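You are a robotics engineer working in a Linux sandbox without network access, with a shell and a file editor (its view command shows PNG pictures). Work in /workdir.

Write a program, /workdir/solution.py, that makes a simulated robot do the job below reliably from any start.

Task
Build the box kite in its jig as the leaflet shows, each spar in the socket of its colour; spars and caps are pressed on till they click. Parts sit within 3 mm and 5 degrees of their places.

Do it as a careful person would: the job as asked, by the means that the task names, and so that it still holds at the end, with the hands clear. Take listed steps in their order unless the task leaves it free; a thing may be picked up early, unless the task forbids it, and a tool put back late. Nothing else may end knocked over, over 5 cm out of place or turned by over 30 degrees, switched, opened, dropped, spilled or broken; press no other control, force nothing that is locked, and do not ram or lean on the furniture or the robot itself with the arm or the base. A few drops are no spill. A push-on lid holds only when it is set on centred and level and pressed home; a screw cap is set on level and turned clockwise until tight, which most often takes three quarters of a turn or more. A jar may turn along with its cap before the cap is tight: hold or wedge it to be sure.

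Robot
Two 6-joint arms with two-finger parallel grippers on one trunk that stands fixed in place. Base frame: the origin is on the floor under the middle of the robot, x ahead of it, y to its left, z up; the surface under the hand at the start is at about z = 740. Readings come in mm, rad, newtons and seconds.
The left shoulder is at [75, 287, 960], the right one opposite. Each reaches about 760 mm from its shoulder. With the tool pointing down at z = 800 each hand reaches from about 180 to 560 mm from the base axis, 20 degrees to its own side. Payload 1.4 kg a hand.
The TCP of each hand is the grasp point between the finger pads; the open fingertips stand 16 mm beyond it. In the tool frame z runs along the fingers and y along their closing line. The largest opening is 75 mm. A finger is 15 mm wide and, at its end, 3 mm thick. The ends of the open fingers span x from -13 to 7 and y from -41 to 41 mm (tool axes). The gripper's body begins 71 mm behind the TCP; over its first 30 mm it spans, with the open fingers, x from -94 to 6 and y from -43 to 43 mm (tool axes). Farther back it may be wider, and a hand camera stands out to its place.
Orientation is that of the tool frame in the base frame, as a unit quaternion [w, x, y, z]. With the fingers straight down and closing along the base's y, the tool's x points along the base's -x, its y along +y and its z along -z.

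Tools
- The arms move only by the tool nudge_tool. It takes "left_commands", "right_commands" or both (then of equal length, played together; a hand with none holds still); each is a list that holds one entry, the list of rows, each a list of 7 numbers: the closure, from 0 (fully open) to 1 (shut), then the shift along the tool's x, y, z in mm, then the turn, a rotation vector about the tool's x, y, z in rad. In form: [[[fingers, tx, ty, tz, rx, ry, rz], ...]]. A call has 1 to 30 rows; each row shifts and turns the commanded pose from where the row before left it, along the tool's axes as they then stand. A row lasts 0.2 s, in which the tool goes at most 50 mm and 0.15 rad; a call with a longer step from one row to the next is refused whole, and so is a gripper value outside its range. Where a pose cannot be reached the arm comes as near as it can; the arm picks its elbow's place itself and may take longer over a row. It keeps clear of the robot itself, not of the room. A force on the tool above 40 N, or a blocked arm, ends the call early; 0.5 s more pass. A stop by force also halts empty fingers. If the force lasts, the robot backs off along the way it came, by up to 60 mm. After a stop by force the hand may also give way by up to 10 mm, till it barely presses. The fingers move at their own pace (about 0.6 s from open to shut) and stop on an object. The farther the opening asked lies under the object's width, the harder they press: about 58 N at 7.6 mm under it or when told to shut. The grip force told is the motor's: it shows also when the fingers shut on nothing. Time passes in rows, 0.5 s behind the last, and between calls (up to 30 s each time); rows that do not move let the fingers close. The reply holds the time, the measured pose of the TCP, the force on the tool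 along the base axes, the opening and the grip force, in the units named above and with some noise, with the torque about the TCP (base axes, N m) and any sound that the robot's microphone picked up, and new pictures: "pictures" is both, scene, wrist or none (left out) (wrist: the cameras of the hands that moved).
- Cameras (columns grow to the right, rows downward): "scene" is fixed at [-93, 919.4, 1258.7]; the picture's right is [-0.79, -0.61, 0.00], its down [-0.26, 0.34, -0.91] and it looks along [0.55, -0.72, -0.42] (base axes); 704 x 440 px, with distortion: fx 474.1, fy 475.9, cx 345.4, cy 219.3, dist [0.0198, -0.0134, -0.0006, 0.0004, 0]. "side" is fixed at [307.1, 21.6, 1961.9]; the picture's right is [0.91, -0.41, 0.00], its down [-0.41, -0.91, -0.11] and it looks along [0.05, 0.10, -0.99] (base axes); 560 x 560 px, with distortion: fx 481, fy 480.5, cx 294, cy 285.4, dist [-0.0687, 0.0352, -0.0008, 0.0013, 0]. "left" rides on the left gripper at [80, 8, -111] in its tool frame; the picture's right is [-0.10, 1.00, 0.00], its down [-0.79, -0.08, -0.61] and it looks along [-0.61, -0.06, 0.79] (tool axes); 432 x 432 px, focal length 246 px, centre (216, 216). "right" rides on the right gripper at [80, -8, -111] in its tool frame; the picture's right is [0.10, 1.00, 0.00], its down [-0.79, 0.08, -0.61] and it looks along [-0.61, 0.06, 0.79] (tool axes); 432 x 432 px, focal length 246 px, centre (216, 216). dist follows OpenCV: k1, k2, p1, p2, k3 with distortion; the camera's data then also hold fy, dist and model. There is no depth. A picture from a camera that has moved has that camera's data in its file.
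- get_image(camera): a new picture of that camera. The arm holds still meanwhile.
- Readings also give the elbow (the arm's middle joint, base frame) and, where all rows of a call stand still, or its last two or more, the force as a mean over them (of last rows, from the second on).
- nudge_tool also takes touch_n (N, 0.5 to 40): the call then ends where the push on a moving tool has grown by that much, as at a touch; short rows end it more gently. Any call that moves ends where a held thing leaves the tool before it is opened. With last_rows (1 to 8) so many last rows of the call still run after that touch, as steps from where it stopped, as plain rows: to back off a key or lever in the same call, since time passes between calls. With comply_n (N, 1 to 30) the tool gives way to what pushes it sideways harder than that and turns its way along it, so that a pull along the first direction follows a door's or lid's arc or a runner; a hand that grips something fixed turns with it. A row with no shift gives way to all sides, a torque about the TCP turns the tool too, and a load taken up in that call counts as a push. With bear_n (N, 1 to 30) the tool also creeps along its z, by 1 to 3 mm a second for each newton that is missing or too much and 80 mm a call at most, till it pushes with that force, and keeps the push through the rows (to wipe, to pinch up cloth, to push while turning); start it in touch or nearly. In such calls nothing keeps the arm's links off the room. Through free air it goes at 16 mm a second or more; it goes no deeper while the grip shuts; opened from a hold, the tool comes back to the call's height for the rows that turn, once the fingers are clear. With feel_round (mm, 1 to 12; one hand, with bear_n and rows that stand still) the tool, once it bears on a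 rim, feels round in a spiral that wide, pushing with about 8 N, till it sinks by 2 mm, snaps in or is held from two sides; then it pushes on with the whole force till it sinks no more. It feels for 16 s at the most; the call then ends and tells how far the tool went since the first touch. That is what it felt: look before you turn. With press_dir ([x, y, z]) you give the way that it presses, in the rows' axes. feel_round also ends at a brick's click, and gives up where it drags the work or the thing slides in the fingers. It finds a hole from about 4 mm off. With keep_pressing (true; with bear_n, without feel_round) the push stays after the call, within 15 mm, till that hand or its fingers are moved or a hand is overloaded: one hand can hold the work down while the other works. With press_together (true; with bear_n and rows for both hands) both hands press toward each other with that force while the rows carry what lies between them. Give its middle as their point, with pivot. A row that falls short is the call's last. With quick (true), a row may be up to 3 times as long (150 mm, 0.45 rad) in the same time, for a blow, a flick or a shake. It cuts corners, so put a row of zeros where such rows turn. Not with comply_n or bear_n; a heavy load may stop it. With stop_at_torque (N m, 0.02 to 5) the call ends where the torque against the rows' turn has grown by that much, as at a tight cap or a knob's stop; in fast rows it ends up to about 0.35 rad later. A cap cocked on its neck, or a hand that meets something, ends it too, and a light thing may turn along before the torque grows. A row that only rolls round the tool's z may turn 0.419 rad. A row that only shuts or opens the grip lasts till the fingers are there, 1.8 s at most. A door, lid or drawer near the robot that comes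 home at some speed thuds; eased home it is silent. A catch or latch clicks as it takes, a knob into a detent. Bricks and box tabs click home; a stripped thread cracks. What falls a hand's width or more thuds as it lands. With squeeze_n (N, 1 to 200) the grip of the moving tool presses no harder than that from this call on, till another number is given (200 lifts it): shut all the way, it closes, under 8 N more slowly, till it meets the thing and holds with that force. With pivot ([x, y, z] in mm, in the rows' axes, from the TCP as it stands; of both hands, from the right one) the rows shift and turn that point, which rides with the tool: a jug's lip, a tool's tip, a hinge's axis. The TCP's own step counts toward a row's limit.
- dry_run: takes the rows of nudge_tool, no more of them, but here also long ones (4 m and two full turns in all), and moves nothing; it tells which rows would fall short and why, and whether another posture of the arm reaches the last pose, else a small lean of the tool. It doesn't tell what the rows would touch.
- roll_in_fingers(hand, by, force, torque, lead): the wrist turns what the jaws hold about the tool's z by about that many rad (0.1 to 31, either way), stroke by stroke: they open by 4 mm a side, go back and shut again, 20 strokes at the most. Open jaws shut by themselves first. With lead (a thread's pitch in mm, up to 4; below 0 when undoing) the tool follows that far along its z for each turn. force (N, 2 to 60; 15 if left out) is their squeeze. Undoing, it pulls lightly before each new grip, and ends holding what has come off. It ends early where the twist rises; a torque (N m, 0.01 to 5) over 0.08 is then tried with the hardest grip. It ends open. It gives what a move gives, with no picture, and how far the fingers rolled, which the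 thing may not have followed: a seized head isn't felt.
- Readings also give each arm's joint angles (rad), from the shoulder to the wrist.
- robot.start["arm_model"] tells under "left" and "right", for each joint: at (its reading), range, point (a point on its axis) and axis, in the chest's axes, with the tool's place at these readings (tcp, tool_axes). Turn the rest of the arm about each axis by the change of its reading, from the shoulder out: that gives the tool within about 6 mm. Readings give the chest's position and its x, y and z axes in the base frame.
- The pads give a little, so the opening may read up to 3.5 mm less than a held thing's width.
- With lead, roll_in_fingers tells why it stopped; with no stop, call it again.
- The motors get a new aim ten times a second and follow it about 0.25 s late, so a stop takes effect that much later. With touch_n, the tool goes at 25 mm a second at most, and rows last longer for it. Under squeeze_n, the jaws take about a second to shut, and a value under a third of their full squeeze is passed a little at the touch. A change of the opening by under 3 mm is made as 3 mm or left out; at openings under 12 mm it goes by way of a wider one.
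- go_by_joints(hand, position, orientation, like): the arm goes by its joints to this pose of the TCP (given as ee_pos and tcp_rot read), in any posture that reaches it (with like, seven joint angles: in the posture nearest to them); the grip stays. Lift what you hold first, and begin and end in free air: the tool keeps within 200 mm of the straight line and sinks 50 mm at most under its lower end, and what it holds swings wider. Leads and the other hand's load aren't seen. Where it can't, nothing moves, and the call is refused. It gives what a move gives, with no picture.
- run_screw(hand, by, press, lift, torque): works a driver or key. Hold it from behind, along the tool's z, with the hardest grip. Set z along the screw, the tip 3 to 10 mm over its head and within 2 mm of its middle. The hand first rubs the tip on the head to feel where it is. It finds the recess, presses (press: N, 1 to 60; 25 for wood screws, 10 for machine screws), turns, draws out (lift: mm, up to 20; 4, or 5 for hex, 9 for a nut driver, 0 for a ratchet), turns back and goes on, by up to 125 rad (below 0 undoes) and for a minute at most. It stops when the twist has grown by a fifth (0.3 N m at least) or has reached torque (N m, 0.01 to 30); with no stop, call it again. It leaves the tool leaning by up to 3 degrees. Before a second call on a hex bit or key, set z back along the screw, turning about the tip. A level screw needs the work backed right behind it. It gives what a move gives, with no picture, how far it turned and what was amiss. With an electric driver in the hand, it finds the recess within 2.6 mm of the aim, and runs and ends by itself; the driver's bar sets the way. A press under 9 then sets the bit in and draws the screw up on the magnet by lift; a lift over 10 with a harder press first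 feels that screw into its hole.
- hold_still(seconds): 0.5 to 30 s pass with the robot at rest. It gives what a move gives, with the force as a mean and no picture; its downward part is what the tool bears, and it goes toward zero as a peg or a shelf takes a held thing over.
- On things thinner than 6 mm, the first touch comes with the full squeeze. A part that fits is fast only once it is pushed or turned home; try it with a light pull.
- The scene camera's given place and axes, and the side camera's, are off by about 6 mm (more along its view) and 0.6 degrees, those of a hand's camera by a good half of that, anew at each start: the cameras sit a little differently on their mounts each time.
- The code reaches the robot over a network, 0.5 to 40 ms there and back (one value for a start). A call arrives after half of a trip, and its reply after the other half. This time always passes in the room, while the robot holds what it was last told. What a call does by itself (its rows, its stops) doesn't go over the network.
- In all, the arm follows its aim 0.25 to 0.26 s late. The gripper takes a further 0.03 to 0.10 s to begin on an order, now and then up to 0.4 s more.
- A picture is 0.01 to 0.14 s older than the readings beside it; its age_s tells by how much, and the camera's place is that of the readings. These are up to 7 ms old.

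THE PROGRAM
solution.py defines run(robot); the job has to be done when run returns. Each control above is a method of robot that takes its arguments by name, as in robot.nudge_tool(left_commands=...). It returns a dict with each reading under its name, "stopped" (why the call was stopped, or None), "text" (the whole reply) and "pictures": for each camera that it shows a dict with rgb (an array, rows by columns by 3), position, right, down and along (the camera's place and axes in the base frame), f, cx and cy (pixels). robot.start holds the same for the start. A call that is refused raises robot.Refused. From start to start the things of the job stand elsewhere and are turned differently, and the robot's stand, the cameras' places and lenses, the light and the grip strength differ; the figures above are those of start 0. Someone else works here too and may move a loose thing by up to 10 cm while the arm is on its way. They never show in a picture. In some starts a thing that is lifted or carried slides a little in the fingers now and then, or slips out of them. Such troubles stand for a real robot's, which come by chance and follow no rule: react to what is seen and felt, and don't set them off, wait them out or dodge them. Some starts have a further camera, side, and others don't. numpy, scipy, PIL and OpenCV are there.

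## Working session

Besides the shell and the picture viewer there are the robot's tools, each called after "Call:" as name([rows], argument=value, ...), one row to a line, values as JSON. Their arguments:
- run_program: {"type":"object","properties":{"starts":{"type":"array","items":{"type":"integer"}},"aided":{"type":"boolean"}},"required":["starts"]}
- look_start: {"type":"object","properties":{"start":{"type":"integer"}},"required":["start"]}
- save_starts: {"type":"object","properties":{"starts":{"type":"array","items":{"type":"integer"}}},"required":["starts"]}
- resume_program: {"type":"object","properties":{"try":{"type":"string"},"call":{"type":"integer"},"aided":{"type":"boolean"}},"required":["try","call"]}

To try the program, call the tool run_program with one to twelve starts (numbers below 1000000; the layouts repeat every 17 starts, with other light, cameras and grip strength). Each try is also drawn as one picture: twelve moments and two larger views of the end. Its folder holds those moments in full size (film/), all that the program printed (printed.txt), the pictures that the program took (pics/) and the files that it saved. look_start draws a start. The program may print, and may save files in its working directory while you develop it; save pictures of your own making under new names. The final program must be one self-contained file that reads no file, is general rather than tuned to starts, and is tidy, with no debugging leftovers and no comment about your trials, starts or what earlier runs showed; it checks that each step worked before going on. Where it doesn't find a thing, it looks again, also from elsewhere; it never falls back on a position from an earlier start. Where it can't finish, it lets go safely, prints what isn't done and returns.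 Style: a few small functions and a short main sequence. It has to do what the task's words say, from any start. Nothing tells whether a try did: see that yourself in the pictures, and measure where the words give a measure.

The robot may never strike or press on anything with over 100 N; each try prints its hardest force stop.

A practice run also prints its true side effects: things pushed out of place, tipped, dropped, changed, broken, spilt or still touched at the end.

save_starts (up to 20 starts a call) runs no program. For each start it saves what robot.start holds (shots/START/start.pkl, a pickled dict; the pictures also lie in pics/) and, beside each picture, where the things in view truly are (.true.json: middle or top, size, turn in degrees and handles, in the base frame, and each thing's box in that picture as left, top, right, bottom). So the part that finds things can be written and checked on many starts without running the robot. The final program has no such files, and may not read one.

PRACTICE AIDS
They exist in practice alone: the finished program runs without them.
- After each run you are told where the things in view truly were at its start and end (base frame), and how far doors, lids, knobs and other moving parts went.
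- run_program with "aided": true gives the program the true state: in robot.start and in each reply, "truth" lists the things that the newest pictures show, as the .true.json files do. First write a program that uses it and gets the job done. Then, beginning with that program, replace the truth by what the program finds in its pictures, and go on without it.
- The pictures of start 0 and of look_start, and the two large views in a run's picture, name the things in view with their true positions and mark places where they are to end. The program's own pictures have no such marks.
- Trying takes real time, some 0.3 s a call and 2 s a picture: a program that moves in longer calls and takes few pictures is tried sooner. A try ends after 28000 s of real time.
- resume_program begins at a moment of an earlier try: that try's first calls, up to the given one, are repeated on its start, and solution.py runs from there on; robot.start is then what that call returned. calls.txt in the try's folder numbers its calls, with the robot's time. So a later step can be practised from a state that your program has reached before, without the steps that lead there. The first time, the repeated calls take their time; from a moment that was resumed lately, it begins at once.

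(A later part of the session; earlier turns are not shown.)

```bash
cd /workdir && grep -v "# dev$" src/40_seeing.py; grep -v "# dev$" src/45_search.py
```

```text
# ---------------------------------------------------------------- seeing

# log(R/G), log(G/B) and log brightness against the table's: the mean and the spread of each
MATERIALS = {
    'red': ((1.15, 0.1, -0.4), (0.38, 0.25, 1.5)), 'yellow': ((0.2, 1.4, 0.0), (0.12, 0.42, 1.2)),
    'green': ((-0.6, 0.55, -0.4), (0.28, 0.22, 1.2)), 'blue': ((-0.38, -0.58, -0.35), (0.25, 0.3, 1.2)),
    'black': ((0.02, 0.03, -0.9), (0.1, 0.13, 0.55)), 'pale': ((0.165, 0.43, 0.27), (0.06, 0.09, 0.33)),
    'board': ((0.21, 0.42, 0.1), (0.06, 0.1, 0.35)), 'table': ((0.135, 0.29, -0.1), (0.06, 0.09, 0.6)),
    'dark': ((0.3, 0.23, -0.35), (0.08, 0.1, 0.45)), 'paper': ((0.02, 0.05, 0.6), (0.06, 0.08, 0.45))}


def likeness(tones, material):
    """How much tones look like a material, from 0 to 1."""
    mean, spread = MATERIALS[material]
    return np.exp(-0.5 * (((tones - np.float32(mean)) / np.float32(spread))**2).sum(-1))


def sample(image, pixels, how=cv2.INTER_LINEAR):
    return cv2.remap(image, pixels.astype(np.float32), None, how)


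class View:
    """A hand camera's picture, with how the arms and the things stood when it was taken."""

    def __init__(self, arm, picture, arms):
        self.arm, self.rgb = arm, picture['rgb']
        self.focal, self.centre = picture['f'], np.array([picture['cx'], picture['cy']]) - 0.5
        self.stances = {each: (each.reading, each.play, each.gap) for each in arms}
        self.lab = cv2.cvtColor(self.rgb.astype(np.float32) / 255, cv2.COLOR_RGB2Lab)
        self.refresh()

    def refresh(self):
        """Works out again all that depends on the arms' calibration."""
        joints = {arm: arm.true_joints(reading, play) for arm, (reading, play, _) in self.stances.items()}
        self.robot = [piece for arm in joints for piece in arm.body(joints[arm], self.stances[arm][2], arm is self.arm)]
        self.tool = link_poses(self.arm.base, joints[self.arm])[-1]
        self.camera = self.tool @ self.arm.mount
        red, green, blue = np.moveaxis(np.log(self.rgb / self.arm.cast + 6, dtype=np.float32), -1, 0)
        self.tones = np.stack([red - green, green - blue, (red + green + blue) / 3], -1)
        mean, spread = MATERIALS['table']
        wood = (abs(self.tones[..., :2] - mean[:2]) < spread[:2]).all(-1) & (self.tones[..., 2] > 3.7)
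        self.tones[..., 2] -= np.percentile(self.tones[..., 2][wood], 60) if wood.sum() > 2000 else 4.8

    def project(self, points):
        local = apply(inv(self.camera), points)
        return local[:, :2] / np.maximum(local[:, 2:], 1e-3) * self.focal + self.centre

    def sees(self, points, things):
        """Which points are in the picture and hidden neither by the robot nor by these things."""
        pixels = self.project(points)
        seen = ((pixels > 3) & (pixels < np.array(self.rgb.shape[1::-1]) - 4)).all(1)
        for thing, grow in [(piece, 1.5) for piece in self.robot] + [(thing, 0.4) for thing in things]:
            seen[seen] = ~thing.hides(place(self.camera), points[seen], grow)
        return seen

    def past(self, things):
        """A picture that is 255 where the camera looks past the robot and these things, and else 0."""
        rows, columns = self.rgb.shape[:2]
        down, right = grid(np.arange(3.5, rows, 8), np.arange(3.5, columns, 8))
        ends = apply(self.camera, 900 * np.c_[(np.c_[right, down] - self.centre) / self.focal, np.ones(len(down))])
        hidden = np.any([piece.hides(place(self.camera), ends, 5) for piece in self.robot + things], 0)
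        return cv2.resize(np.uint8(255 * ~hidden).reshape(rows // 8, -1), (columns, rows))

    def edges(self, thing, others, reach, slide):
        """Looks across the thing's visible outline, slid by some pixels, for edges of its colours.

        Gives the points, their outward directions in the picture, and rows of offsets with a score for each.
        """
        eye = place(self.camera)
        points, along, outward, materials = thing.outline(eye)
        seen = self.sees(points + 1.5 * unit(eye - points), others) & ~thing.hides(eye, points, -0.15)
        points, along, outward, materials = points[seen], along[seen], outward[seen], materials[seen]
        steps = np.arange(-reach - 2, reach + 2.1, 0.5)
        if not len(points):
            return points, np.zeros((0, 2)), np.zeros((0, len(steps) - 8)), np.zeros((0, len(steps) - 8))
        pixels = self.project(points)
        lengthwise = unit(self.project(points + 0.1 * along) - pixels)
        across = lengthwise[:, ::-1] * (1, -1)
        across *= np.sign(((self.project(points + 0.1 * outward) - pixels) * across).sum(1))[:, None]
        lines = (pixels + slide)[:, None] + steps[:, None] * across[:, None]
        lab, tones = (sum(sample(image, lines + k * lengthwise[:, None], cv2.INTER_CUBIC) for k in (-1, 0, 1)) / 3
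                      for image in (self.lab, self.tones))
        slope = norm((lab[:, 4:] + lab[:, 3:-1] - lab[:, 1:-3] - lab[:, :-4]) * (0.3, 0.5, 0.5), axis=2)
        before, here, after = slope[:, 1:-3], slope[:, 2:-2], slope[:, 3:-1]
        like = np.zeros(tones.shape[:2])
        for material in set(materials):
            like[materials == material] = likeness(tones[materials == material], material)
        inside, outside = np.maximum(like[:, :-8], like[:, 1:-7]), like[:, 8:]
        scores = (here > before) * (here >= after) * np.clip((here - 1.5) / 6, 0, 1)
        scores *= 0.05 + 0.95 * np.sqrt(inside) * inside / (inside + outside + 0.02)
        offsets = steps[4:-4] + np.clip(0.25 * (before - after) / np.minimum(before - 2 * here + after, -1e-6), -1, 1)
        return points, across, offsets, scores

    def pull(self, points, across):
        """How many pixels along `across` each point's image goes for a millimetre along x, y and z."""
        local = apply(inv(self.camera), points)
        ways = np.c_[across, -(across * local[:, :2]).sum(1) / local[:, 2]] * self.focal / local[:, 2:]
        return ways @ self.camera[:3, :3].T


def fit(doubts, views, scene, reach=8.0, slack=0.7):
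    """Moves things till their outlines lie on the edges in the views.

    A doubt is a thing, a frame, and how far the thing may be off along and round that frame's axes.  Each view
    may be off by `slack` pixels.  Each thing gets its `support`, the share of its outline that was found, `sighted`,
    the number of outline points in view, and its `doubt`, the covariance that is left in that frame.
    """
    starts = [thing.pose for thing, _, _ in doubts]
    scale = np.concatenate([spread for _, _, spread in doubts]
                           + [(each, each, 0.2) for each in np.broadcast_to(slack, len(views))])
    first, state = 6 * len(doubts), np.zeros(len(scale))
    for span in [span for span in (reach, reach / 2, reach / 4) if span > 2] + [2.0]:
        rows = []
        for (i, (thing, frame, _)), (j, view) in itertools.product(enumerate(doubts), enumerate(views)):
            own = slice(first + 3 * j, first + 3 * j + 3)
            *slide, swell = state[own] * scale[own]
            points, across, offsets, scores = view.edges(thing, [t for t in scene if t is not thing], span, slide)
            pull = view.pull(points, across)
            effect = np.zeros((len(points), len(scale)))
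            effect[:, 6 * i:6 * i + 3] = pull @ frame[:3, :3]
            effect[:, 6 * i + 3:6 * i + 6] = np.cross(points - place(frame), pull) @ frame[:3, :3]
            effect[:, own] = np.c_[across, np.ones(len(points))]
            rows.append((effect * scale, offsets - swell, scores, np.full(len(points), i),
                         np.full(len(points), 150 / (150 + len(points)))))
        effect, offsets, scores, owner, share = map(np.concatenate, zip(*rows))
        change = np.zeros(len(scale))
        for width in np.geomspace(span / 2, max(span / 6, 0.6), 10):
            votes = scores * np.exp(-0.5 * ((offsets - (effect @ change)[:, None]) / width)**2)
            found = votes.sum(1) + 1e-9
            weighted = effect.T * share * found / (found + 0.3) / width**2
            information = weighted @ effect + np.eye(len(scale))
            change = np.linalg.solve(information, weighted @ ((votes * offsets).sum(1) / found) - state)
        state += change
        for i, (thing, frame, _) in enumerate(doubts):
            own = slice(6 * i, 6 * i + 6)
            thing.pose = frame @ from_step(state[own] * scale[own]) @ inv(frame) @ starts[i]
            thing.sighted = (owner == i).sum()
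            thing.support = np.minimum(2.5 * found[owner == i], 1).sum() / (thing.sighted + 3)
            thing.doubt = (inv(information) * np.outer(scale, scale))[own, own]
# ---------------------------------------------------------------- searching the table

MAP_STEP = 3.0
MAP_X, MAP_Y = np.arange(190, 940, MAP_STEP), np.arange(-720, 720, MAP_STEP)


def read_map(values, points):
    cells = np.rint((points[..., :2] - (MAP_X[0], MAP_Y[0])) / MAP_STEP).astype(int)
    cells = np.clip(cells, 0, np.array(values.shape) - 1)
    return values[cells[..., 0], cells[..., 1]]


def depth_inside(region):
    return MAP_STEP * (ndimage.distance_transform_edt(region) - ndimage.distance_transform_edt(~region))


class Evidence:
    """Maps of where, at some height over the table, the views agree on a material.  Known things are left out."""

    def __init__(self, views, known=()):
        self.views, self.maps = views, {}
        self.pictures = {None: [view.past([SHELF, *known]) for view in views]}

    def layers(self, material, height):
        """For each view its likeness to the material, laid out on the map, and how well it sees each place."""
        if material not in self.pictures:
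            self.pictures[material] = [np.uint8(255.9 * likeness(view.tones, material)) for view in self.views]
        for view, like, clear in zip(self.views, self.pictures[material], self.pictures[None]):
            plane = inv(view.camera)[:3] @ [[0, MAP_STEP, MAP_X[0]], [MAP_STEP, 0, MAP_Y[0]], [0, 0, height], [0, 0, 1]]
            lens = np.array([[view.focal, 0, view.centre[0]], [0, view.focal, view.centre[1]], [0, 0, 1]])
            depth = np.float32(plane[2, 0] * np.arange(len(MAP_Y)) + plane[2, 1] * np.arange(len(MAP_X))[:, None]
                               + plane[2, 2])
            like, clear = (cv2.warpPerspective(np.float32(image) / 255, lens @ plane, depth.shape[::-1],
                                               flags=cv2.INTER_LINEAR | cv2.WARP_INVERSE_MAP)
                           for image in (like, clear))
            yield like, clear * (depth > 60) * 400 / np.maximum(depth, 200)

    def map(self, material, height, tolerance):
        key = material, 4 * round(height / 4), tolerance
        if key not in self.maps:
            likes, weights = map(np.array, zip(*self.layers(material, key[1])))
            mean = (likes * weights).sum(0) / (weights.sum(0) + 0.7)
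            mean = cv2.GaussianBlur(mean, (0, 0), 0.7) - cv2.blur(mean, (19, 19))
            self.maps[key] = ndimage.maximum_filter(mean, 1 + 2 * int(tolerance / MAP_STEP))
        return self.maps[key]

    def guesses(self, thing, rests, count, tolerance=3.0):
        """The likeliest poses of a thing, each one of the resting poses shifted over the table."""
        best, which = np.zeros((2, len(MAP_X), len(MAP_Y)), np.float32)
        for k, rest in enumerate(rests):
            score = np.zeros_like(best)
            for point, material, weight in thing.probes():
                x, y, z = apply(rest, point)[0]
                score += weight * cv2.warpAffine(self.map(material, z, tolerance),
                                                 np.array([[1, 0, -y / MAP_STEP], [0, 1, -x / MAP_STEP]]),
                                                 score.shape[::-1], flags=cv2.INTER_NEAREST)
            score = cv2.GaussianBlur(score, (0, 0), 1)
            best, which = np.maximum(best, score), np.where(score > best, k, which)
        peaks = np.argwhere((best == ndimage.maximum_filter(best, 9)) & (best > 0.03))
        peaks = sorted(peaks, key=lambda peak: -best[tuple(peak)])[:count]
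        return [shift(MAP_X[i], MAP_Y[j]) @ rests[int(which[i, j])] for i, j in peaks]


class Tabletop:
    """Where the table is, with steep hills for the arms to keep clear of wherever it shows something unknown."""

    name, pose, SLOPE, TOP = 'tabletop', np.eye(4), 2.5, TABLE_Z + 270

    def __init__(self, views, known):
        likes, weights = map(np.array, zip(*Evidence(views, known).layers('table', TABLE_Z)))
        patches = ndimage.label(ndimage.binary_opening(((likes - 0.5) * weights).sum(0) > 0.2, np.ones((5, 5))))[0]
        bare = np.argwhere((patches > 0) & (np.bincount(patches.ravel())[patches] > 400))
        table = cv2.fillConvexPoly(np.zeros(patches.shape, np.uint8), cv2.convexHull(bare[:, ::-1]), 1) > 0
        strange = ndimage.uniform_filter(((0.35 - likes) * weights).sum(0), 3) > 0.1
        strange[:bare[:, 0].min() + 5] = False                                    # the floor before the table
        for cell in [thing for thing in known if 'cell' in thing.name]:           # it tints the table round it
            spots = np.c_[np.argwhere(strange) * MAP_STEP + (MAP_X[0], MAP_Y[0]), [cell.middle[2]] * strange.sum()]
            strange[strange] = cell.distance(spots, 50) > 50
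        strange = ndimage.binary_opening(ndimage.binary_fill_holes(strange), np.ones((11, 11)))
        self.heights, self.depths = TABLE_Z + 15 + self.SLOPE * depth_inside(strange), depth_inside(table)

    def inland(self, points):
        """How far points lie inside the table's edges."""
        return read_map(self.depths, points)

    def distance(self, points, far):
        over = points[:, 2] - read_map(self.heights, points)
        return np.maximum(over / np.hypot(1, self.SLOPE), points[:, 2] - self.TOP)

    def hides(self, eye, points, grow):
        return np.zeros(len(points), bool)
```

```bash
cd /workdir && grep -v "# dev$" src/65_calibrate.py; grep -v "# dev$" src/70_find.py; cd dev && python3 q1.py 040 2>&1 | tail -30
```

```text
# ---------------------------------------------------------------- learning the arms' errors

# for the left hand: its bearing from the shoulder, its heading, how far out it is, its lean
SURVEY = [(0.7, 0.3, 230, -0.2), (0.4, 0.1, 330, 0.2), (0.2, 1.0, 260, -0.1), (0, 0, 200, -0.15),
          (-0.1, -0.6, 330, 0.15), (-0.5, 0.3, 340, 0.2), (-0.7, -0.7, 240, -0.2), (-1.1, -0.4, 300, -0.2),
          (-0.8, -0.2, 400, 0.3), (-0.7, -1.2, 370, 0.1)]


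def survey(bench, scatter=0.0):
    """Pictures of the whole table, taken from high above its near edge."""
    views = []
    for arm in bench.arms:
        bench.park(bench.other(arm))
        sign = SIDES[arm.side]
        for bearing, heading, out, lean in bench.random.normal(SURVEY, scatter * np.array([0.15, 0.2, 20, 0.1])):
            tool = (arm.base @ turn('z', sign * bearing) @ shift(out, 0, 90)
                    @ turn('z', sign * (heading - bearing)) @ turn('y', np.pi - lean))
            joints = np.clip(arm.reach(shift(z=[0, 25, 50]) @ tool)[0], JOINT_LOW + 0.1, JOINT_HIGH - 0.1)
            clear = bench.clearance(arm, joints, OPEN, bench.scene()).min(0) > MARGIN
            if clear.any():
                with contextlib.suppress(NoWay):
                    views.append(bench.look_from(arm, joints[clear][0]))
    return views


def calibrate_camera(arm, views):
    """Finds the camera's colour cast and its place on the hand from how it sees the grey fingers."""
    view = copy.copy(next(view for view in views if view.arm is arm))
    view.rgb = np.uint8(np.percentile([each.rgb for each in views if each.arm is arm], 60, axis=0))
    view.lab = cv2.cvtColor(np.float32(view.rgb) / 255, cv2.COLOR_RGB2Lab)
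    column, row = view.project(apply(view.tool, (-10, 0, -85)))[0].astype(int)
    grey = view.rgb[row - 30:row + 30, column - 60:column + 60].mean((0, 1))
    arm.cast = grey / grey.mean()
    view.refresh()
    view.robot = []
    fingers = Thing('fingers', [Solid((solid.corners + (0, OPEN / 2, 0)) * (1, sign, 1), 'black')
                                for solid in FINGER.solids for sign in (1, -1)] + PALM.solids, view.tool)
    fit([(fingers, view.camera, (2, 2, 5, 0.004, 0.004, 0.004))], [view], [], reach=24, slack=0.01)
    arm.mount = inv(fingers.pose) @ view.camera
    arm.mount_guess = arm.mount, np.linalg.cholesky(fingers.doubt + np.diag([0.04] * 3 + [1e-6] * 3))


def sight_jig(bench, view, off):
    """The jig, which may be off by so much, as one view alone shows it; or None."""
    view.refresh()
    guesses = ([bench.jig.pose] if bench.jig.pose is not None else
               Evidence([view]).guesses(bench.jig, shift(z=SOCKET_Z) @ turn('z', np.arange(0, 6.28, 0.08)), 1, 6))
    for guess in guesses:
        jig = bench.jig.at(guess)
        fit([(jig, guess, np.repeat((off, off / 200), 3))], [view], bench.scene([bench.jig]), reach=off, slack=0.1)
        sockets = apply(jig.pose, [(x, y, 2) for x, y in CORNERS.values()])
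        if jig.support > 0.5 and view.sees(sockets, bench.scene([bench.jig])).sum() >= 3:
            weights = inv(np.linalg.cholesky(jig.doubt + np.diag([0.06] * 3 + [4e-6] * 3)))
            return view, inv(view.camera) @ jig.pose, weights
    return None


def calibrate_arms(bench, views, off):
    """Finds the errors of both arms, and the jig's pose, with which all views of the jig agree best."""
    sightings = [sighting for sighting in (sight_jig(bench, view, off) for view in views) if sighting]
    if {view.arm for view, _, _ in sightings} != set(bench.arms):
        raise Trouble('the jig is not seen by both hands')
    first = np.median([as_step(view.camera @ seen) for view, seen, _ in sightings], 0) * (1, 1, 0, 0, 0, 1)
    data = [list(map(np.array, zip(*[(*view.stances[arm][:2], seen, weights)
                                     for view, seen, weights in sightings if view.arm is arm]))) for arm in bench.arms]

    def assume(values):
        """Gives the jig and the arms these errors, and tells what is then left unexplained."""
        bench.jig.pose = shift(z=SOCKET_Z) @ from_step(first + values[:6] * (50, 50, 0.01, 0.001, 0.001, 0.3))
        errors = [values]
        for arm, own, (readings, plays, seen, weights) in zip(bench.arms, values[7:].reshape(2, 4, 6), data):
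            arm.offsets = own[0] * (0.008, 0.01, 0.01, 0.06, 0.03, 0.06)
            arm.base = (shift((WRIST + HAND[2]) * arm.offsets[3], 0, 10 * values[6]) @ arm.given_base
                        @ from_step(own[1] * (4, 3, 3, 0.003, 0.015, 0)))
            arm.sag = SAG * (1 + 0.5 * own[2])
            arm.mount = arm.mount_guess[0] @ from_step(arm.mount_guess[1] @ own[3])
            jigs = link_poses(arm.base, arm.true_joints(readings, plays))[-1] @ arm.mount @ seen
            errors.append(np.einsum('nij,nj->ni', weights, as_step(inv(bench.jig.pose) @ jigs)).ravel())
        return np.concatenate(errors)

    best = least_squares(assume, np.zeros(55), loss='soft_l1', f_scale=2, max_nfev=40)
    assume(best.x)
    for view in views:
        view.refresh()


def close_views(bench, arm, count):
    """Pictures of the jig from postures that differ as much as they can."""
    bench.park(bench.other(arm))
    joints, _ = bench.viewpoints(arm, place(bench.jig.pose), (230, 400), roll=1.5)
    chosen = [arm.joints]
    for _ in range(count):
        chosen.append(joints[np.min([travel_length(joints, each) for each in chosen], 0).argmax()])
    views, chosen = [], chosen[1:]
    while chosen:
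        views.append(bench.look_from(arm, chosen.pop(travel_length(np.array(chosen), arm.joints).argmin())))
    return views
# ---------------------------------------------------------------- finding things

def resting_poses(part):
    """The ways in which a part may stand or lie on the table, over the origin."""
    def lying(count, tilt=np.pi / 2):
        return (shift(z=TABLE_Z + part.high[0] + 1) @ turn('z', np.linspace(0, 2 * np.pi, count, endpoint=False))
                @ turn('y', tilt) @ shift(z=-part.height / 2))

    if part.kind in FRAMES:
        return [shift(z=TABLE_Z) @ turn('z', np.linspace(0, np.pi / 2, 24, endpoint=False))]
    if part.kind == 'cap':
        return [lying(1, np.radians([90, 123]))]
    return [shift(z=[TABLE_Z + 8]), lying({'spar': 150, 'tube': 30}[part.kind])]


def nearest_views(bench, part, views, count):
    points = apply(part.pose, [point for point, _, _ in part.probes()])
    worth = [view.sees(points, bench.scene([part])).mean() / norm(place(view.camera) - part.middle) for view in views]
    return [views[k] for k in np.argsort(worth)[::-1][:count] if worth[k] > 0]


def refine(bench, part, views, off=4.0):
    """Fits a resting part, which may be off by so much, to the views."""
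    tilt, yaw = {'spar': (0.04, 0.04), 'tube': (0.04, 0.1), 'cap': (0.15, 0.4)}.get(part.kind, (0.002, 0.06))
    part.support = 0.0
    if views:
        fit([(part, shift(*part.middle), (off, off, 1.3, tilt, tilt, yaw))], views, bench.scene(), reach=3 + off)


def best_fit(part, guesses, improve, favour):
    """Gives the part the best of the poses that `improve` makes of the guesses; the first guess is favoured."""
    tries = []
    for part.pose in guesses:
        improve()
        tries.append((part.support + favour * (not tries), part.support, part.pose))
    _, part.support, part.pose = max(tries, key=lambda each: each[0])


def locate(bench, part, views, off=4.0):
    """Fits a resting part whose pose is roughly known.  A cap may lie or stand any way round."""
    refine(bench, part, views, off)
    if part.kind == 'cap':
        turns = turn('z', np.radians([0, 60, 120, 180, 240, 300, 0, 0])) @ turn('y', [1.8] * 6 + [0, np.pi])
        guesses = [part.pose, *shift(*part.middle) @ turns @ shift(z=-part.height / 2)]
        best_fit(part, guesses, lambda: refine(bench, part, views, 3.0), 0.02)


def find(bench, parts, evidence):
    """Gives poses to as many of these like parts, where they have none, as the evidence shows."""
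    def accept(least):
        for support, pose, middle in sorted(found, key=lambda each: -each[0]):
            unclaimed = all(part in missing or norm(part.middle - middle) > 12 for part in parts)
            if missing and support > least and unclaimed:
                missing.pop().pose = pose
        return not missing

    scout, found, missing = copy.copy(parts[0]), [], [part for part in parts if part.pose is None]
    enough, tabletop = 0.62 if scout.kind == 'tube' else 0.5, bench.furniture.get('tabletop')
    passable = ['rack', 'board'] + ['tabletop'] * (scout.kind in FRAMES)
    solid = bench.scene([TABLE] + [bench.furniture.get(name) for name in passable])
    for rests in resting_poses(scout):
        guesses = [] if accept(enough + 0.08) else evidence.guesses(scout, rests, 60, 6 if scout.kind == 'spar' else 3)
        guesses = [pose for pose in guesses if not tabletop or tabletop.inland(place(pose)) > -scout.height / 2 - 15]
        for pose in [pose for pose in guesses if bench.part_clearance(scout, pose[None], solid)[0] > -3][:15]:
            if not accept(enough + 0.08):
                scout.pose = pose
                views = nearest_views(bench, scout, evidence.views, 6)
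                locate(bench, scout, views)
                found.append((scout.support * len(views) / (len(views) + 0.5), scout.pose, scout.middle))
    accept(enough)


def find_holder(bench, name, solids, parts, views):
    """Adds the stand in which these parts stand in a row to the furniture."""
    feet = np.array([place(part.pose)[:2] for part in parts if part.pose[2, 2] > 0.9])
    if len(feet) > 1:
        along = np.linalg.svd(feet - feet.mean(0))[2][0]
        tries = [Thing(name, solids, shift(*feet.mean(0), TABLE_Z) @ turn('z', yaw - np.arctan2(*along)))
                 for yaw in (0, np.pi)]
        for holder in tries:
            fit([(holder, holder.pose, (4, 4, 0.5, 0.001, 0.001, 0.05))], views,
                bench.scene([bench.furniture.get(name)]))
        bench.furniture[name] = max(tries, key=lambda holder: holder.support)


def find_loose_parts(bench, views, kinds=tuple(KINDS)):
    """Looks in the views for all parts of these kinds whose pose isn't known."""
    names = dict.fromkeys(part.name for part in bench.missing() if part.kind in kinds)
    known = [part for part in bench.parts if part.pose is not None and (part.seat is not None or part.kind == 'cell')]
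    evidence = names and Evidence(views, known)
    for name in names:
        find(bench, [part for part in bench.parts if part.name == name and part.seat is None], evidence)


def take_stock(bench, views):
    """Checks the loose parts that are known, and finds the others, their stands and whatever else is on the table."""
    for part in bench.loose():
        refine(bench, part, nearest_views(bench, part, views, 8))
        if part.support < 0.5:
            part.lose()
    find_loose_parts(bench, views, ['cell'])
    find_loose_parts(bench, views, ['spar', 'cross', 'tube'])
    for name, solids, kind in (('rack', rack_solids(), 'spar'), ('board', board_solids(), 'tube')):
        find_holder(bench, name, solids, bench.loose(kind), views)
    bench.furniture['tabletop'] = Tabletop(views, bench.scene([TABLE]))
    find_loose_parts(bench, views)
('find', 'cap') 25 med 0.82 0.00(40/87) 0.00(40/95) 0.00(40/95) 0.00(40/95)
('find', 'cross') 12 med 0.80 0.45(40/87) 0.45(40/87) 0.53(40/87) 0.71(40/86)
('find', 'red cell') 11 med 0.74 0.51(40/89) 0.66(40/89) 0.73(40/92) 0.74(40/87)
('find', 'spar') 40 med 0.64 0.56(40/89) 0.58(40/95) 0.59(40/86) 0.59(40/95)
('find', 'tube') 11 med 0.82 0.72(40/95) 0.74(40/95) 0.76(40/92) 0.81(40/87)
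('find', 'yellow cell') 10 med 0.80 0.72(40/89) 0.75(40/98) 0.76(40/95) 0.77(40/84)
('relook', 'cap') 79 med 0.89 0.61(40/98) 0.62(40/84) 0.65(40/89) 0.68(40/98)
('relook', 'cross') 10 med 0.84 0.56(40/87) 0.81(40/89) 0.81(40/92) 0.82(40/95)
('relook', 'red cell') 11 med 0.71 0.61(40/89) 0.61(40/89) 0.62(40/92) 0.67(40/98)
('relook', 'spar') 40 med 0.81 0.70(40/84) 0.70(40/95) 0.70(40/95) 0.72(40/92)
('relook', 'tube') 41 med 0.82 0.55(40/98) 0.64(40/95) 0.65(40/95) 0.66(40/95)
('relook', 'yellow cell') 11 med 0.73 0.66(40/95) 0.68(40/87) 0.70(40/92) 0.72(40/84)
('relook last', 'cap') 79 med 0.84 0.03(40/98) 0.24(40/98) 0.35(40/89) 0.49(40/84)
('relook last', 'cross') 10 med 0.82 0.52(40/87) 0.75(40/95) 0.76(40/92) 0.77(40/89)
('relook last', 'red cell') 11 med 0.57 0.54(40/89) 0.55(40/89) 0.56(40/90) 0.56(40/93)
('relook last', 'spar') 40 med 0.83 0.74(40/95) 0.75(40/92) 0.76(40/82) 0.76(40/89)
('relook last', 'tube') 41 med 0.73 0.35(40/95) 0.45(40/89) 0.48(40/89) 0.53(40/89)
('relook last', 'yellow cell') 11 med 0.67 0.59(40/87) 0.59(40/89) 0.60(40/86) 0.65(40/84)
('sight kite', 'cap') 40 med 0.59 0.42(40/89) 0.42(40/90) 0.46(40/87) 0.46(40/89)
('sight kite', 'cross') 10 med 0.58 0.49(40/86) 0.52(40/89) 0.54(40/82) 0.54(40/93)
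('sight kite', 'red cell') 10 med 0.60 0.47(40/95) 0.50(40/89) 0.57(40/84) 0.57(40/86)
('sight kite', 'spar') 43 med 0.82 0.61(40/87) 0.66(40/89) 0.68(40/92) 0.69(40/89)
('sight kite', 'tube') 40 med 0.66 0.52(40/95) 0.56(40/98) 0.57(40/92) 0.58(40/82)
('sight kite', 'yellow cell') 10 med 0.63 0.49(40/89) 0.53(40/95) 0.59(40/86) 0.61(40/84)
('sight part', 'cap') 40 med 0.77 0.53(40/93) 0.63(40/87) 0.63(40/93) 0.64(40/84)
('sight part', 'cross') 10 med 0.70 0.55(40/89) 0.57(40/86) 0.59(40/95) 0.60(40/98)
('sight part', 'red cell') 10 med 0.64 0.58(40/82) 0.60(40/89) 0.62(40/86) 0.62(40/92)
('sight part', 'spar') 43 med 0.86 0.57(40/84) 0.67(40/92) 0.72(40/82) 0.73(40/89)
('sight part', 'tube') 40 med 0.80 0.55(40/92) 0.55(40/95) 0.59(40/92) 0.63(40/87)
('sight part', 'yellow cell') 10 med 0.57 0.53(40/95) 0.56(40/82) 0.56(40/92) 0.57(40/87)
```

Call:
run_program(starts=[100,101,102,103,104,105,106,107,108,109])

```text
start 100: the program ran to its end; ended at 2361 s after 913 calls; force stops 0; side effects: none; picture: runs/041_start100/film.png
truly, at the start (base frame, mm): spacer tube middle [421.0, -114.0, 778.0], turned -86.0 degrees; spacer tube middle [424.0, -158.0, 778.0], turned -86.0 degrees; spacer tube middle [427.0, -202.0, 778.0], turned -86.0 degrees; spacer tube middle [430.0, -246.0, 778.0], turned -86.0 degrees; red sail cell middle [386.0, 284.0, 777.0], turned -84.0 degrees; yellow sail cell middle [636.0, 52.0, 777.0], turned 87.0 degrees; head cross middle [602.0, 278.0, 748.0], turned 27.0 degrees; red long spar middle [543.0, -135.0, 876.0], turned -71.0 degrees; end cap middle [285.0, -40.0, 748.0], turned 137.0 degrees; yellow long spar middle [571.0, -219.0, 876.0], turned -71.0 degrees; end cap middle [357.0, -8.0, 749.0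], turned 112.0 degrees; green long spar middle [529.0, -94.0, 876.0], turned -71.0 degrees; end cap middle [329.0, 86.0, 749.0], turned 99.0 degrees; blue long spar middle [557.0, -177.0, 876.0], turned -71.0 degrees; end cap middle [301.0, -196.0, 748.0], turned -128.0 degrees; red rung middle [376.0, -498.0, 782.0], turned -90.0 degrees
truly, at the end (base frame, mm): spacer tube middle [406.0, 130.0, 875.0], turned -168.0 degrees; spacer tube middle [535.0, 129.0, 875.0], turned -172.0 degrees; spacer tube middle [535.0, -1.0, 875.0], turned 14.0 degrees; spacer tube middle [404.0, 1.0, 875.0], turned -58.0 degrees; red sail cell middle [470.0, 65.0, 807.0], turned -1.0 degrees; yellow sail cell middle [470.0, 65.0, 942.0], turned 89.0 degrees; head cross middle [469.0, 65.0, 988.0], turned -1.0 degrees; red long spar middle [405.0, 131.0, 881.0], turned -22.0 degrees; end cap middle [535.0, 130.0, 1008.0], turned 117.0 degrees; yellow long spar middle [404.0, 1.0, 881.0], turned -81.0 degrees; end cap middle [405.0, 131.0, 1008.0], turned -156.0 degrees; green long spar middle [534.0, 0.0, 881.0], turned -70.0 degrees; end cap middle [404.0, 1.0, 1008.0], turned -104.0 degrees; blue long spar middle [535.0, 130.0, 881.0], turned -47.0 degrees; end cap middle [534.0, 0.0, 1008.0], turned -98.0 degrees; red rung middle [376.0, -498.0, 782.0], turned -90.0 degrees

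start 101: the program ran to its end; ended at 2292 s after 863 calls; force stops 0; side effects: none; picture: runs/041_start101/film.png
truly, at the start (base frame, mm): spacer tube middle [414.0, -149.0, 778.0], turned -87.0 degrees; spacer tube middle [416.0, -193.0, 778.0], turned -87.0 degrees; spacer tube middle [418.0, -237.0, 778.0], turned -87.0 degrees; spacer tube middle [420.0, -281.0, 778.0], turned -87.0 degrees; red sail cell middle [316.0, 356.0, 777.0], turned 96.0 degrees; yellow sail cell middle [510.0, 259.0, 777.0], turned -88.0 degrees; head cross middle [500.0, 462.0, 748.0], turned 109.0 degrees; red long spar middle [609.0, -136.0, 876.0], turned -121.0 degrees; end cap middle [309.0, 176.0, 749.0], turned 56.0 degrees; yellow long spar middle [563.0, -212.0, 876.0], turned -121.0 degrees; end cap middle [307.0, -34.0, 749.0], turned 143.0 degrees; green long spar middle [632.0, -99.0, 876.0], turned -121.0 degrees; end cap middle [240.0, 26.0, 748.0], turned -124.0 degrees; blue long spar middle [586.0, -174.0, 876.0], turned -121.0 degrees; end cap middle [297.0, -82.0, 748.0], turned -105.0 degrees; green rung middle [326.0, -456.0, 782.0], turned -90.0 degrees
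truly, at the end (base frame, mm): spacer tube middle [355.0, 0.0, 875.0], turned -81.0 degrees; spacer tube middle [355.0, 129.0, 875.0], turned -170.0 degrees; spacer tube middle [484.0, 129.0, 875.0], turned -161.0 degrees; spacer tube middle [484.0, 0.0, 875.0], turned 60.0 degrees; red sail cell middle [420.0, 64.0, 807.0], turned 180.0 degrees; yellow sail cell middle [419.0, 64.0, 942.0], turned -90.0 degrees; head cross middle [419.0, 64.0, 988.0], turned 0.0 degrees; red long spar middle [354.0, 129.0, 881.0], turned -83.0 degrees; end cap middle [484.0, 129.0, 1008.0], turned 115.0 degrees; yellow long spar middle [354.0, -1.0, 881.0], turned -58.0 degrees; end cap middle [484.0, -1.0, 1008.0], turned -134.0 degrees; green long spar middle [484.0, -1.0, 881.0], turned -52.0 degrees; end cap middle [354.0, 129.0, 1008.0], turned -150.0 degrees; blue long spar middle [484.0, 129.0, 881.0], turned -52.0 degrees; end cap middle [354.0, -1.0, 1008.0], turned -169.0 degrees; red rung middle [326.0, -498.0, 782.0], turned -90.0 degrees

start 102: the program ran to its end; ended at 2445 s after 914 calls; force stops 0; side effects: none; picture: runs/041_start102/film.png
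truly, at the start (base frame, mm): spacer tube middle [444.0, -102.0, 778.0], turned -95.0 degrees; spacer tube middle [441.0, -145.0, 778.0], turned -95.0 degrees; spacer tube middle [437.0, -189.0, 778.0], turned -95.0 degrees; spacer tube middle [434.0, -233.0, 778.0], turned -95.0 degrees; red sail cell middle [329.0, 305.0, 777.0], turned -99.0 degrees; yellow sail cell middle [519.0, 346.0, 777.0], turned -92.0 degrees; head cross middle [321.0, 513.0, 748.0], turned 114.0 degrees; red long spar middle [572.0, -100.0, 876.0], turned -66.0 degrees; end cap middle [261.0, 37.0, 748.0], turned 165.0 degrees; yellow long spar middle [608.0, -181.0, 876.0], turned -66.0 degrees; end cap middle [298.0, 88.0, 748.0], turned 56.0 degrees; green long spar middle [554.0, -60.0, 876.0], turned -66.0 degrees; end cap middle [366.0, -19.0, 749.0], turned 63.0 degrees; blue long spar middle [590.0, -140.0, 876.0], turned -66.0 degrees; end cap middle [258.0, 141.0, 749.0], turned 45.0 degrees; red rung middle [326.0, -448.0, 782.0], turned -90.0 degrees
truly, at the end (base frame, mm): spacer tube middle [486.0, 50.0, 875.0], turned 0.0 degrees; spacer tube middle [355.0, 179.0, 875.0], turned -17.0 degrees; spacer tube middle [356.0, 50.0, 875.0], turned 55.0 degrees; spacer tube middle [485.0, 180.0, 875.0], turned -136.0 degrees; red sail cell middle [421.0, 115.0, 807.0], turned -180.0 degrees; yellow sail cell middle [421.0, 114.0, 942.0], turned -90.0 degrees; head cross middle [421.0, 114.0, 988.0], turned 0.0 degrees; red long spar middle [355.0, 179.0, 881.0], turned -33.0 degrees; end cap middle [486.0, 50.0, 1008.0], turned -120.0 degrees; yellow long spar middle [356.0, 49.0, 881.0], turned -66.0 degrees; end cap middle [485.0, 180.0, 1008.0], turned 151.0 degrees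; green long spar middle [486.0, 50.0, 881.0], turned -66.0 degrees; end cap middle [355.0, 179.0, 1008.0], turned 136.0 degrees; blue long spar middle [485.0, 180.0, 881.0], turned -72.0 degrees; end cap middle [356.0, 49.0, 1008.0], turned -139.0 degrees; red rung middle [326.0, -448.0, 782.0], turned -90.0 degrees
trying again: the cap lies otherwise than it seemed

start 103: the program ran to its end; ended at 2639 s after 1003 calls; force stops 0; side effects: none; picture: runs/041_start103/film.png
truly, at the start (base frame, mm): spacer tube middle [475.0, -41.0, 778.0], turned -89.0 degrees; spacer tube middle [476.0, -85.0, 778.0], turned -89.0 degrees; spacer tube middle [477.0, -129.0, 778.0], turned -89.0 degrees; spacer tube middle [478.0, -173.0, 778.0], turned -89.0 degrees; red sail cell middle [410.0, 446.0, 777.0], turned 174.0 degrees; yellow sail cell middle [630.0, 297.0, 777.0], turned 69.0 degrees; head cross middle [631.0, 514.0, 748.0], turned 41.0 degrees; red long spar middle [683.0, -81.0, 876.0], turned -89.0 degrees; end cap middle [539.0, -261.0, 749.0], turned -68.0 degrees; yellow long spar middle [685.0, -169.0, 876.0], turned -89.0 degrees; end cap middle [348.0, 142.0, 749.0], turned 126.0 degrees; green long spar middle [682.0, -37.0, 876.0], turned -89.0 degrees; end cap middle [342.0, -174.0, 748.0], turned 121.0 degrees; blue long spar middle [684.0, -125.0, 876.0], turned -89.0 degrees; end cap middle [397.0, 217.0, 749.0], turned 11.0 degrees; parts board middle [449.0, -107.0, 752.0], turned -89.0 degrees
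truly, at the end (base frame, mm): spacer tube middle [585.0, 180.0, 875.0], turned -152.0 degrees; spacer tube middle [585.0, 51.0, 875.0], turned -65.0 degrees; spacer tube middle [456.0, 180.0, 875.0], turned 172.0 degrees; spacer tube middle [456.0, 51.0, 875.0], turned -32.0 degrees; red sail cell middle [520.0, 115.0, 807.0], turned -180.0 degrees; yellow sail cell middle [520.0, 116.0, 942.0], turned 90.0 degrees; head cross middle [520.0, 116.0, 988.0], turned 0.0 degrees; red long spar middle [455.0, 180.0, 881.0], turned -44.0 degrees; end cap middle [455.0, 180.0, 1008.0], turned -130.0 degrees; yellow long spar middle [456.0, 50.0, 881.0], turned -46.0 degrees; end cap middle [585.0, 181.0, 1008.0], turned 160.0 degrees; green long spar middle [586.0, 51.0, 881.0], turned -43.0 degrees; end cap middle [586.0, 51.0, 1008.0], turned -162.0 degrees; blue long spar middle [585.0, 181.0, 881.0], turned -61.0 degrees; end cap middle [456.0, 50.0, 1008.0], turned -113.0 degrees; red rung middle [426.0, -448.0, 782.0], turned -90.0 degrees
trying again: the cap lies otherwise than it seemed
trying again: the cap lies otherwise than it seemed
trying again: the cap does not go on

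start 104: the program ran to its end; ended at 2476 s after 957 calls; force stops 0; side effects: none; picture: runs/041_start104/film.png
truly, at the start (base frame, mm): spacer tube middle [368.0, -104.0, 778.0], turned -90.0 degrees; spacer tube middle [368.0, -148.0, 778.0], turned -90.0 degrees; spacer tube middle [368.0, -192.0, 778.0], turned -90.0 degrees; spacer tube middle [368.0, -236.0, 778.0], turned -90.0 degrees; red sail cell middle [395.0, 265.0, 777.0], turned 9.0 degrees; yellow sail cell middle [585.0, 274.0, 777.0], turned -93.0 degrees; head cross middle [465.0, 463.0, 748.0], turned 69.0 degrees; red long spar middle [598.0, -83.0, 876.0], turned -113.0 degrees; end cap middle [243.0, -112.0, 749.0], turned 57.0 degrees; yellow long spar middle [564.0, -164.0, 876.0], turned -113.0 degrees; end cap middle [273.0, 206.0, 748.0], turned 146.0 degrees; green long spar middle [615.0, -42.0, 876.0], turned -113.0 degrees; end cap middle [226.0, 25.0, 749.0], turned 97.0 degrees; blue long spar middle [581.0, -123.0, 876.0], turned -113.0 degrees; end cap middle [469.0, -116.0, 748.0], turned 127.0 degrees; green rung middle [326.0, -456.0, 782.0], turned -90.0 degrees
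truly, at the end (base frame, mm): spacer tube middle [485.0, 129.0, 875.0], turned -124.0 degrees; spacer tube middle [485.0, 0.0, 875.0], turned 24.0 degrees; spacer tube middle [355.0, 129.0, 875.0], turned -124.0 degrees; spacer tube middle [355.0, -1.0, 875.0], turned -27.0 degrees; red sail cell middle [420.0, 64.0, 807.0], turned 90.0 degrees; yellow sail cell middle [420.0, 64.0, 942.0], turned -90.0 degrees; head cross middle [420.0, 64.0, 988.0], turned 0.0 degrees; red long spar middle [355.0, 129.0, 881.0], turned -132.0 degrees; end cap middle [355.0, 129.0, 1008.0], turned -168.0 degrees; yellow long spar middle [355.0, -1.0, 881.0], turned -143.0 degrees; end cap middle [355.0, -1.0, 1008.0], turned 107.0 degrees; green long spar middle [485.0, -1.0, 881.0], turned -130.0 degrees; end cap middle [485.0, 129.0, 1008.0], turned 120.0 degrees; blue long spar middle [485.0, 129.0, 881.0], turned -84.0 degrees; end cap middle [485.0, -1.0, 1008.0], turned -138.0 degrees; red rung middle [326.0, -498.0, 782.0], turned -90.0 degrees
trying again: the red cell is not seen in its place

start 105: the program ran to its end; ended at 2492 s after 952 calls; force stops 0; side effects: none; picture: runs/041_start105/film.png
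truly, at the start (base frame, mm): spacer tube middle [477.0, -102.0, 778.0], turned -103.0 degrees; spacer tube middle [467.0, -144.0, 778.0], turned -103.0 degrees; spacer tube middle [457.0, -187.0, 778.0], turned -103.0 degrees; spacer tube middle [447.0, -230.0, 778.0], turned -103.0 degrees; red sail cell middle [328.0, 279.0, 777.0], turned -94.0 degrees; yellow sail cell middle [511.0, 267.0, 777.0], turned 178.0 degrees; head cross middle [407.0, 457.0, 748.0], turned -174.0 degrees; red long spar middle [608.0, -109.0, 876.0], turned -64.0 degrees; end cap middle [304.0, 131.0, 748.0], turned 52.0 degrees; yellow long spar middle [647.0, -187.0, 876.0], turned -64.0 degrees; end cap middle [301.0, -290.0, 749.0], turned -61.0 degrees; green long spar middle [588.0, -69.0, 876.0], turned -64.0 degrees; end cap middle [218.0, -191.0, 749.0], turned 129.0 degrees; blue long spar middle [627.0, -148.0, 876.0], turned -64.0 degrees; end cap middle [328.0, -250.0, 749.0], turned -81.0 degrees; parts board middle [435.0, -159.0, 752.0], turned -103.0 degrees
truly, at the end (base frame, mm): spacer tube middle [485.0, 1.0, 875.0], turned -9.0 degrees; spacer tube middle [485.0, 130.0, 875.0], turned -171.0 degrees; spacer tube middle [356.0, 130.0, 875.0], turned 179.0 degrees; spacer tube middle [355.0, 1.0, 875.0], turned 54.0 degrees; red sail cell middle [421.0, 66.0, 807.0], turned 0.0 degrees; yellow sail cell middle [420.0, 66.0, 942.0], turned 180.0 degrees; head cross middle [420.0, 66.0, 988.0], turned 90.0 degrees; red long spar middle [356.0, 131.0, 881.0], turned -63.0 degrees; end cap middle [486.0, 131.0, 1008.0], turned 110.0 degrees; yellow long spar middle [356.0, 1.0, 881.0], turned -84.0 degrees; end cap middle [486.0, 1.0, 1008.0], turned -98.0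 degrees; green long spar middle [486.0, 1.0, 881.0], turned -87.0 degrees; end cap middle [356.0, 1.0, 1008.0], turned -120.0 degrees; blue long spar middle [486.0, 131.0, 881.0], turned -40.0 degrees; end cap middle [356.0, 131.0, 1008.0], turned -120.0 degrees; red rung middle [326.0, -498.0, 782.0], turned -90.0 degrees
trying again: the cap lies otherwise than it seemed
trying again: the cap lies otherwise than it seemed

start 106: the program ran to its end; ended at 3126 s after 1189 calls; force stops 0; side effects: none; picture: runs/041_start106/film.png
truly, at the start (base frame, mm): spacer tube middle [398.0, -130.0, 778.0], turned -93.0 degrees; spacer tube middle [396.0, -174.0, 778.0], turned -93.0 degrees; spacer tube middle [394.0, -218.0, 778.0], turned -93.0 degrees; spacer tube middle [392.0, -262.0, 778.0], turned -93.0 degrees; red sail cell middle [344.0, 283.0, 777.0], turned -85.0 degrees; yellow sail cell middle [557.0, 235.0, 777.0], turned -173.0 degrees; head cross middle [431.0, 486.0, 748.0], turned 101.0 degrees; red long spar middle [549.0, -140.0, 876.0], turned -107.0 degrees; end cap middle [274.0, -180.0, 749.0], turned 147.0 degrees; yellow long spar middle [522.0, -224.0, 876.0], turned -107.0 degrees; end cap middle [658.0, -205.0, 749.0], turned 77.0 degrees; green long spar middle [562.0, -98.0, 876.0], turned -107.0 degrees; end cap middle [337.0, 12.0, 748.0], turned 158.0 degrees; blue long spar middle [535.0, -182.0, 876.0], turned -107.0 degrees; end cap middle [761.0, -49.0, 749.0], turned 115.0 degrees; green rung middle [376.0, -456.0, 782.0], turned -90.0 degrees
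truly, at the end (base frame, mm): spacer tube middle [405.0, 1.0, 875.0], turned -111.0 degrees; spacer tube middle [405.0, 130.0, 875.0], turned -169.0 degrees; spacer tube middle [535.0, 131.0, 875.0], turned -150.0 degrees; spacer tube middle [535.0, 1.0, 875.0], turned 17.0 degrees; red sail cell middle [471.0, 65.0, 807.0], turned 0.0 degrees; yellow sail cell middle [471.0, 66.0, 942.0], turned -180.0 degrees; head cross middle [470.0, 66.0, 988.0], turned 0.0 degrees; red long spar middle [406.0, 131.0, 881.0], turned -82.0 degrees; end cap middle [406.0, 131.0, 1008.0], turned 111.0 degrees; yellow long spar middle [406.0, 1.0, 881.0], turned -106.0 degrees; end cap middle [536.0, 1.0, 1008.0], turned -156.0 degrees; green long spar middle [536.0, 1.0, 881.0], turned -100.0 degrees; end cap middle [406.0, 1.0, 1008.0], turned -115.0 degrees; blue long spar middle [536.0, 131.0, 881.0], turned -62.0 degrees; end cap middle [536.0, 131.0, 1008.0], turned 96.0 degrees; red rung middle [376.0, -498.0, 782.0], turned -90.0 degrees
trying again: the cap lies otherwise than it seemed
trying again: the cap lies otherwise than it seemed
trying again: the tube is not seen in its place

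start 107: the program ran to its end; ended at 2297 s after 868 calls; force stops 0; side effects: none; picture: runs/041_start107/film.png
truly, at the start (base frame, mm): spacer tube middle [433.0, -131.0, 778.0], turned -84.0 degrees; spacer tube middle [438.0, -175.0, 778.0], turned -84.0 degrees; spacer tube middle [443.0, -219.0, 778.0], turned -84.0 degrees; spacer tube middle [447.0, -263.0, 778.0], turned -84.0 degrees; red sail cell middle [353.0, 270.0, 777.0], turned 91.0 degrees; yellow sail cell middle [537.0, 264.0, 777.0], turned -174.0 degrees; head cross middle [499.0, 457.0, 748.0], turned -179.0 degrees; red long spar middle [642.0, -79.0, 876.0], turned -104.0 degrees; end cap middle [283.0, -129.0, 748.0], turned 121.0 degrees; yellow long spar middle [620.0, -164.0, 876.0], turned -104.0 degrees; end cap middle [339.0, 58.0, 749.0], turned 64.0 degrees; green long spar middle [652.0, -36.0, 876.0], turned -104.0 degrees; end cap middle [534.0, -249.0, 749.0], turned -92.0 degrees; blue long spar middle [631.0, -121.0, 876.0], turned -104.0 degrees; end cap middle [288.0, 18.0, 748.0], turned -137.0 degrees; green rung middle [376.0, -456.0, 782.0], turned -90.0 degrees
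truly, at the end (base frame, mm): spacer tube middle [534.0, 0.0, 875.0], turned 20.0 degrees; spacer tube middle [535.0, 129.0, 875.0], turned -139.0 degrees; spacer tube middle [406.0, 131.0, 875.0], turned -170.0 degrees; spacer tube middle [405.0, 1.0, 875.0], turned -71.0 degrees; red sail cell middle [470.0, 66.0, 807.0], turned 180.0 degrees; yellow sail cell middle [470.0, 65.0, 942.0], turned 179.0 degrees; head cross middle [470.0, 65.0, 988.0], turned 89.0 degrees; red long spar middle [406.0, 131.0, 881.0], turned -113.0 degrees; end cap middle [535.0, 0.0, 1008.0], turned -109.0 degrees; yellow long spar middle [405.0, 1.0, 881.0], turned -119.0 degrees; end cap middle [405.0, 1.0, 1008.0], turned -172.0 degrees; green long spar middle [535.0, 0.0, 881.0], turned -124.0 degrees; end cap middle [406.0, 131.0, 1008.0], turned -158.0 degrees; blue long spar middle [536.0, 130.0, 881.0], turned -77.0 degrees; end cap middle [536.0, 130.0, 1008.0], turned 130.0 degrees; red rung middle [376.0, -498.0, 782.0], turned -90.0 degrees
trying again: the cap lies otherwise than it seemed

start 108: the program ran to its end; ended at 2459 s after 956 calls; force stops 0; side effects: none; picture: runs/041_start108/film.png
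truly, at the start (base frame, mm): spacer tube middle [468.0, -54.0, 778.0], turned -90.0 degrees; spacer tube middle [468.0, -98.0, 778.0], turned -90.0 degrees; spacer tube middle [468.0, -142.0, 778.0], turned -90.0 degrees; spacer tube middle [468.0, -186.0, 778.0], turned -90.0 degrees; red sail cell middle [453.0, 324.0, 777.0], turned 90.0 degrees; yellow sail cell middle [635.0, 387.0, 777.0], turned 73.0 degrees; head cross middle [440.0, 505.0, 748.0], turned 96.0 degrees; red long spar middle [644.0, -129.0, 876.0], turned -105.0 degrees; end cap middle [683.0, 168.0, 749.0], turned 26.0 degrees; yellow long spar middle [621.0, -214.0, 876.0], turned -105.0 degrees; end cap middle [531.0, -145.0, 748.0], turned 109.0 degrees; green long spar middle [655.0, -86.0, 876.0], turned -105.0 degrees; end cap middle [522.0, -235.0, 749.0], turned -95.0 degrees; blue long spar middle [632.0, -171.0, 876.0], turned -105.0 degrees; end cap middle [333.0, 24.0, 749.0], turned -87.0 degrees; red rung middle [426.0, -322.0, 782.0], turned -90.0 degrees
truly, at the end (base frame, mm): spacer tube middle [456.0, 50.0, 875.0], turned -108.0 degrees; spacer tube middle [586.0, 51.0, 875.0], turned -27.0 degrees; spacer tube middle [455.0, 181.0, 875.0], turned -169.0 degrees; spacer tube middle [586.0, 180.0, 875.0], turned -148.0 degrees; red sail cell middle [520.0, 115.0, 807.0], turned 90.0 degrees; yellow sail cell middle [521.0, 115.0, 942.0], turned 90.0 degrees; head cross middle [521.0, 115.0, 988.0], turned 90.0 degrees; red long spar middle [456.0, 181.0, 881.0], turned -75.0 degrees; end cap middle [586.0, 181.0, 1008.0], turned 135.0 degrees; yellow long spar middle [456.0, 51.0, 881.0], turned -113.0 degrees; end cap middle [456.0, 51.0, 1008.0], turned -134.0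 degrees; green long spar middle [586.0, 51.0, 881.0], turned -103.0 degrees; end cap middle [456.0, 181.0, 1008.0], turned -177.0 degrees; blue long spar middle [586.0, 181.0, 881.0], turned -72.0 degrees; red rung middle [426.0, -448.0, 782.0], turned -90.0 degrees; green rung middle [426.0, -406.0, 782.0], turned -90.0 degrees
trying again: the cap lies otherwise than it seemed
trying again: the cap lies otherwise than it seemed
trying again: the cap lies otherwise than it seemed

start 109: the program ran to its end; ended at 2937 s after 1135 calls; force stops 0; side effects: none; picture: runs/041_start109/film.png
truly, at the start (base frame, mm): spacer tube middle [476.0, -40.0, 778.0], turned -91.0 degrees; spacer tube middle [475.0, -84.0, 778.0], turned -91.0 degrees; spacer tube middle [475.0, -128.0, 778.0], turned -91.0 degrees; spacer tube middle [474.0, -172.0, 778.0], turned -91.0 degrees; red sail cell middle [417.0, 293.0, 777.0], turned -74.0 degrees; yellow sail cell middle [640.0, 375.0, 777.0], turned -33.0 degrees; head cross middle [406.0, 495.0, 748.0], turned -94.0 degrees; red long spar middle [578.0, -120.0, 876.0], turned -82.0 degrees; end cap middle [340.0, 41.0, 749.0], turned 108.0 degrees; yellow long spar middle [591.0, -207.0, 876.0], turned -82.0 degrees; end cap middle [732.0, -13.0, 748.0], turned -148.0 degrees; green long spar middle [572.0, -76.0, 876.0], turned -82.0 degrees; end cap middle [391.0, 80.0, 749.0], turned 104.0 degrees; blue long spar middle [585.0, -164.0, 876.0], turned -82.0 degrees; end cap middle [351.0, -247.0, 749.0], turned -73.0 degrees; red rung middle [426.0, -448.0, 782.0], turned -90.0 degrees
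truly, at the end (base frame, mm): spacer tube middle [455.0, 180.0, 875.0], turned -169.0 degrees; spacer tube middle [585.0, 51.0, 875.0], turned -40.0 degrees; spacer tube middle [585.0, 180.0, 875.0], turned -139.0 degrees; spacer tube middle [455.0, 50.0, 875.0], turned -31.0 degrees; red sail cell middle [520.0, 115.0, 807.0], turned 0.0 degrees; yellow sail cell middle [520.0, 116.0, 942.0], turned -90.0 degrees; head cross middle [520.0, 116.0, 988.0], turned -90.0 degrees; red long spar middle [455.0, 180.0, 881.0], turned -72.0 degrees; end cap middle [585.0, 50.0, 1008.0], turned -119.0 degrees; yellow long spar middle [455.0, 50.0, 881.0], turned -74.0 degrees; end cap middle [585.0, 180.0, 1008.0], turned -107.0 degrees; green long spar middle [585.0, 50.0, 881.0], turned -124.0 degrees; end cap middle [455.0, 50.0, 1008.0], turned -139.0 degrees; blue long spar middle [585.0, 180.0, 881.0], turned -63.0 degrees; end cap middle [455.0, 180.0, 1008.0], turned -145.0 degrees; red rung middle [426.0, -448.0, 782.0], turned -90.0 degrees
trying again: the yellow cell is not seen in its place
trying again: the tube did not come as it should
```

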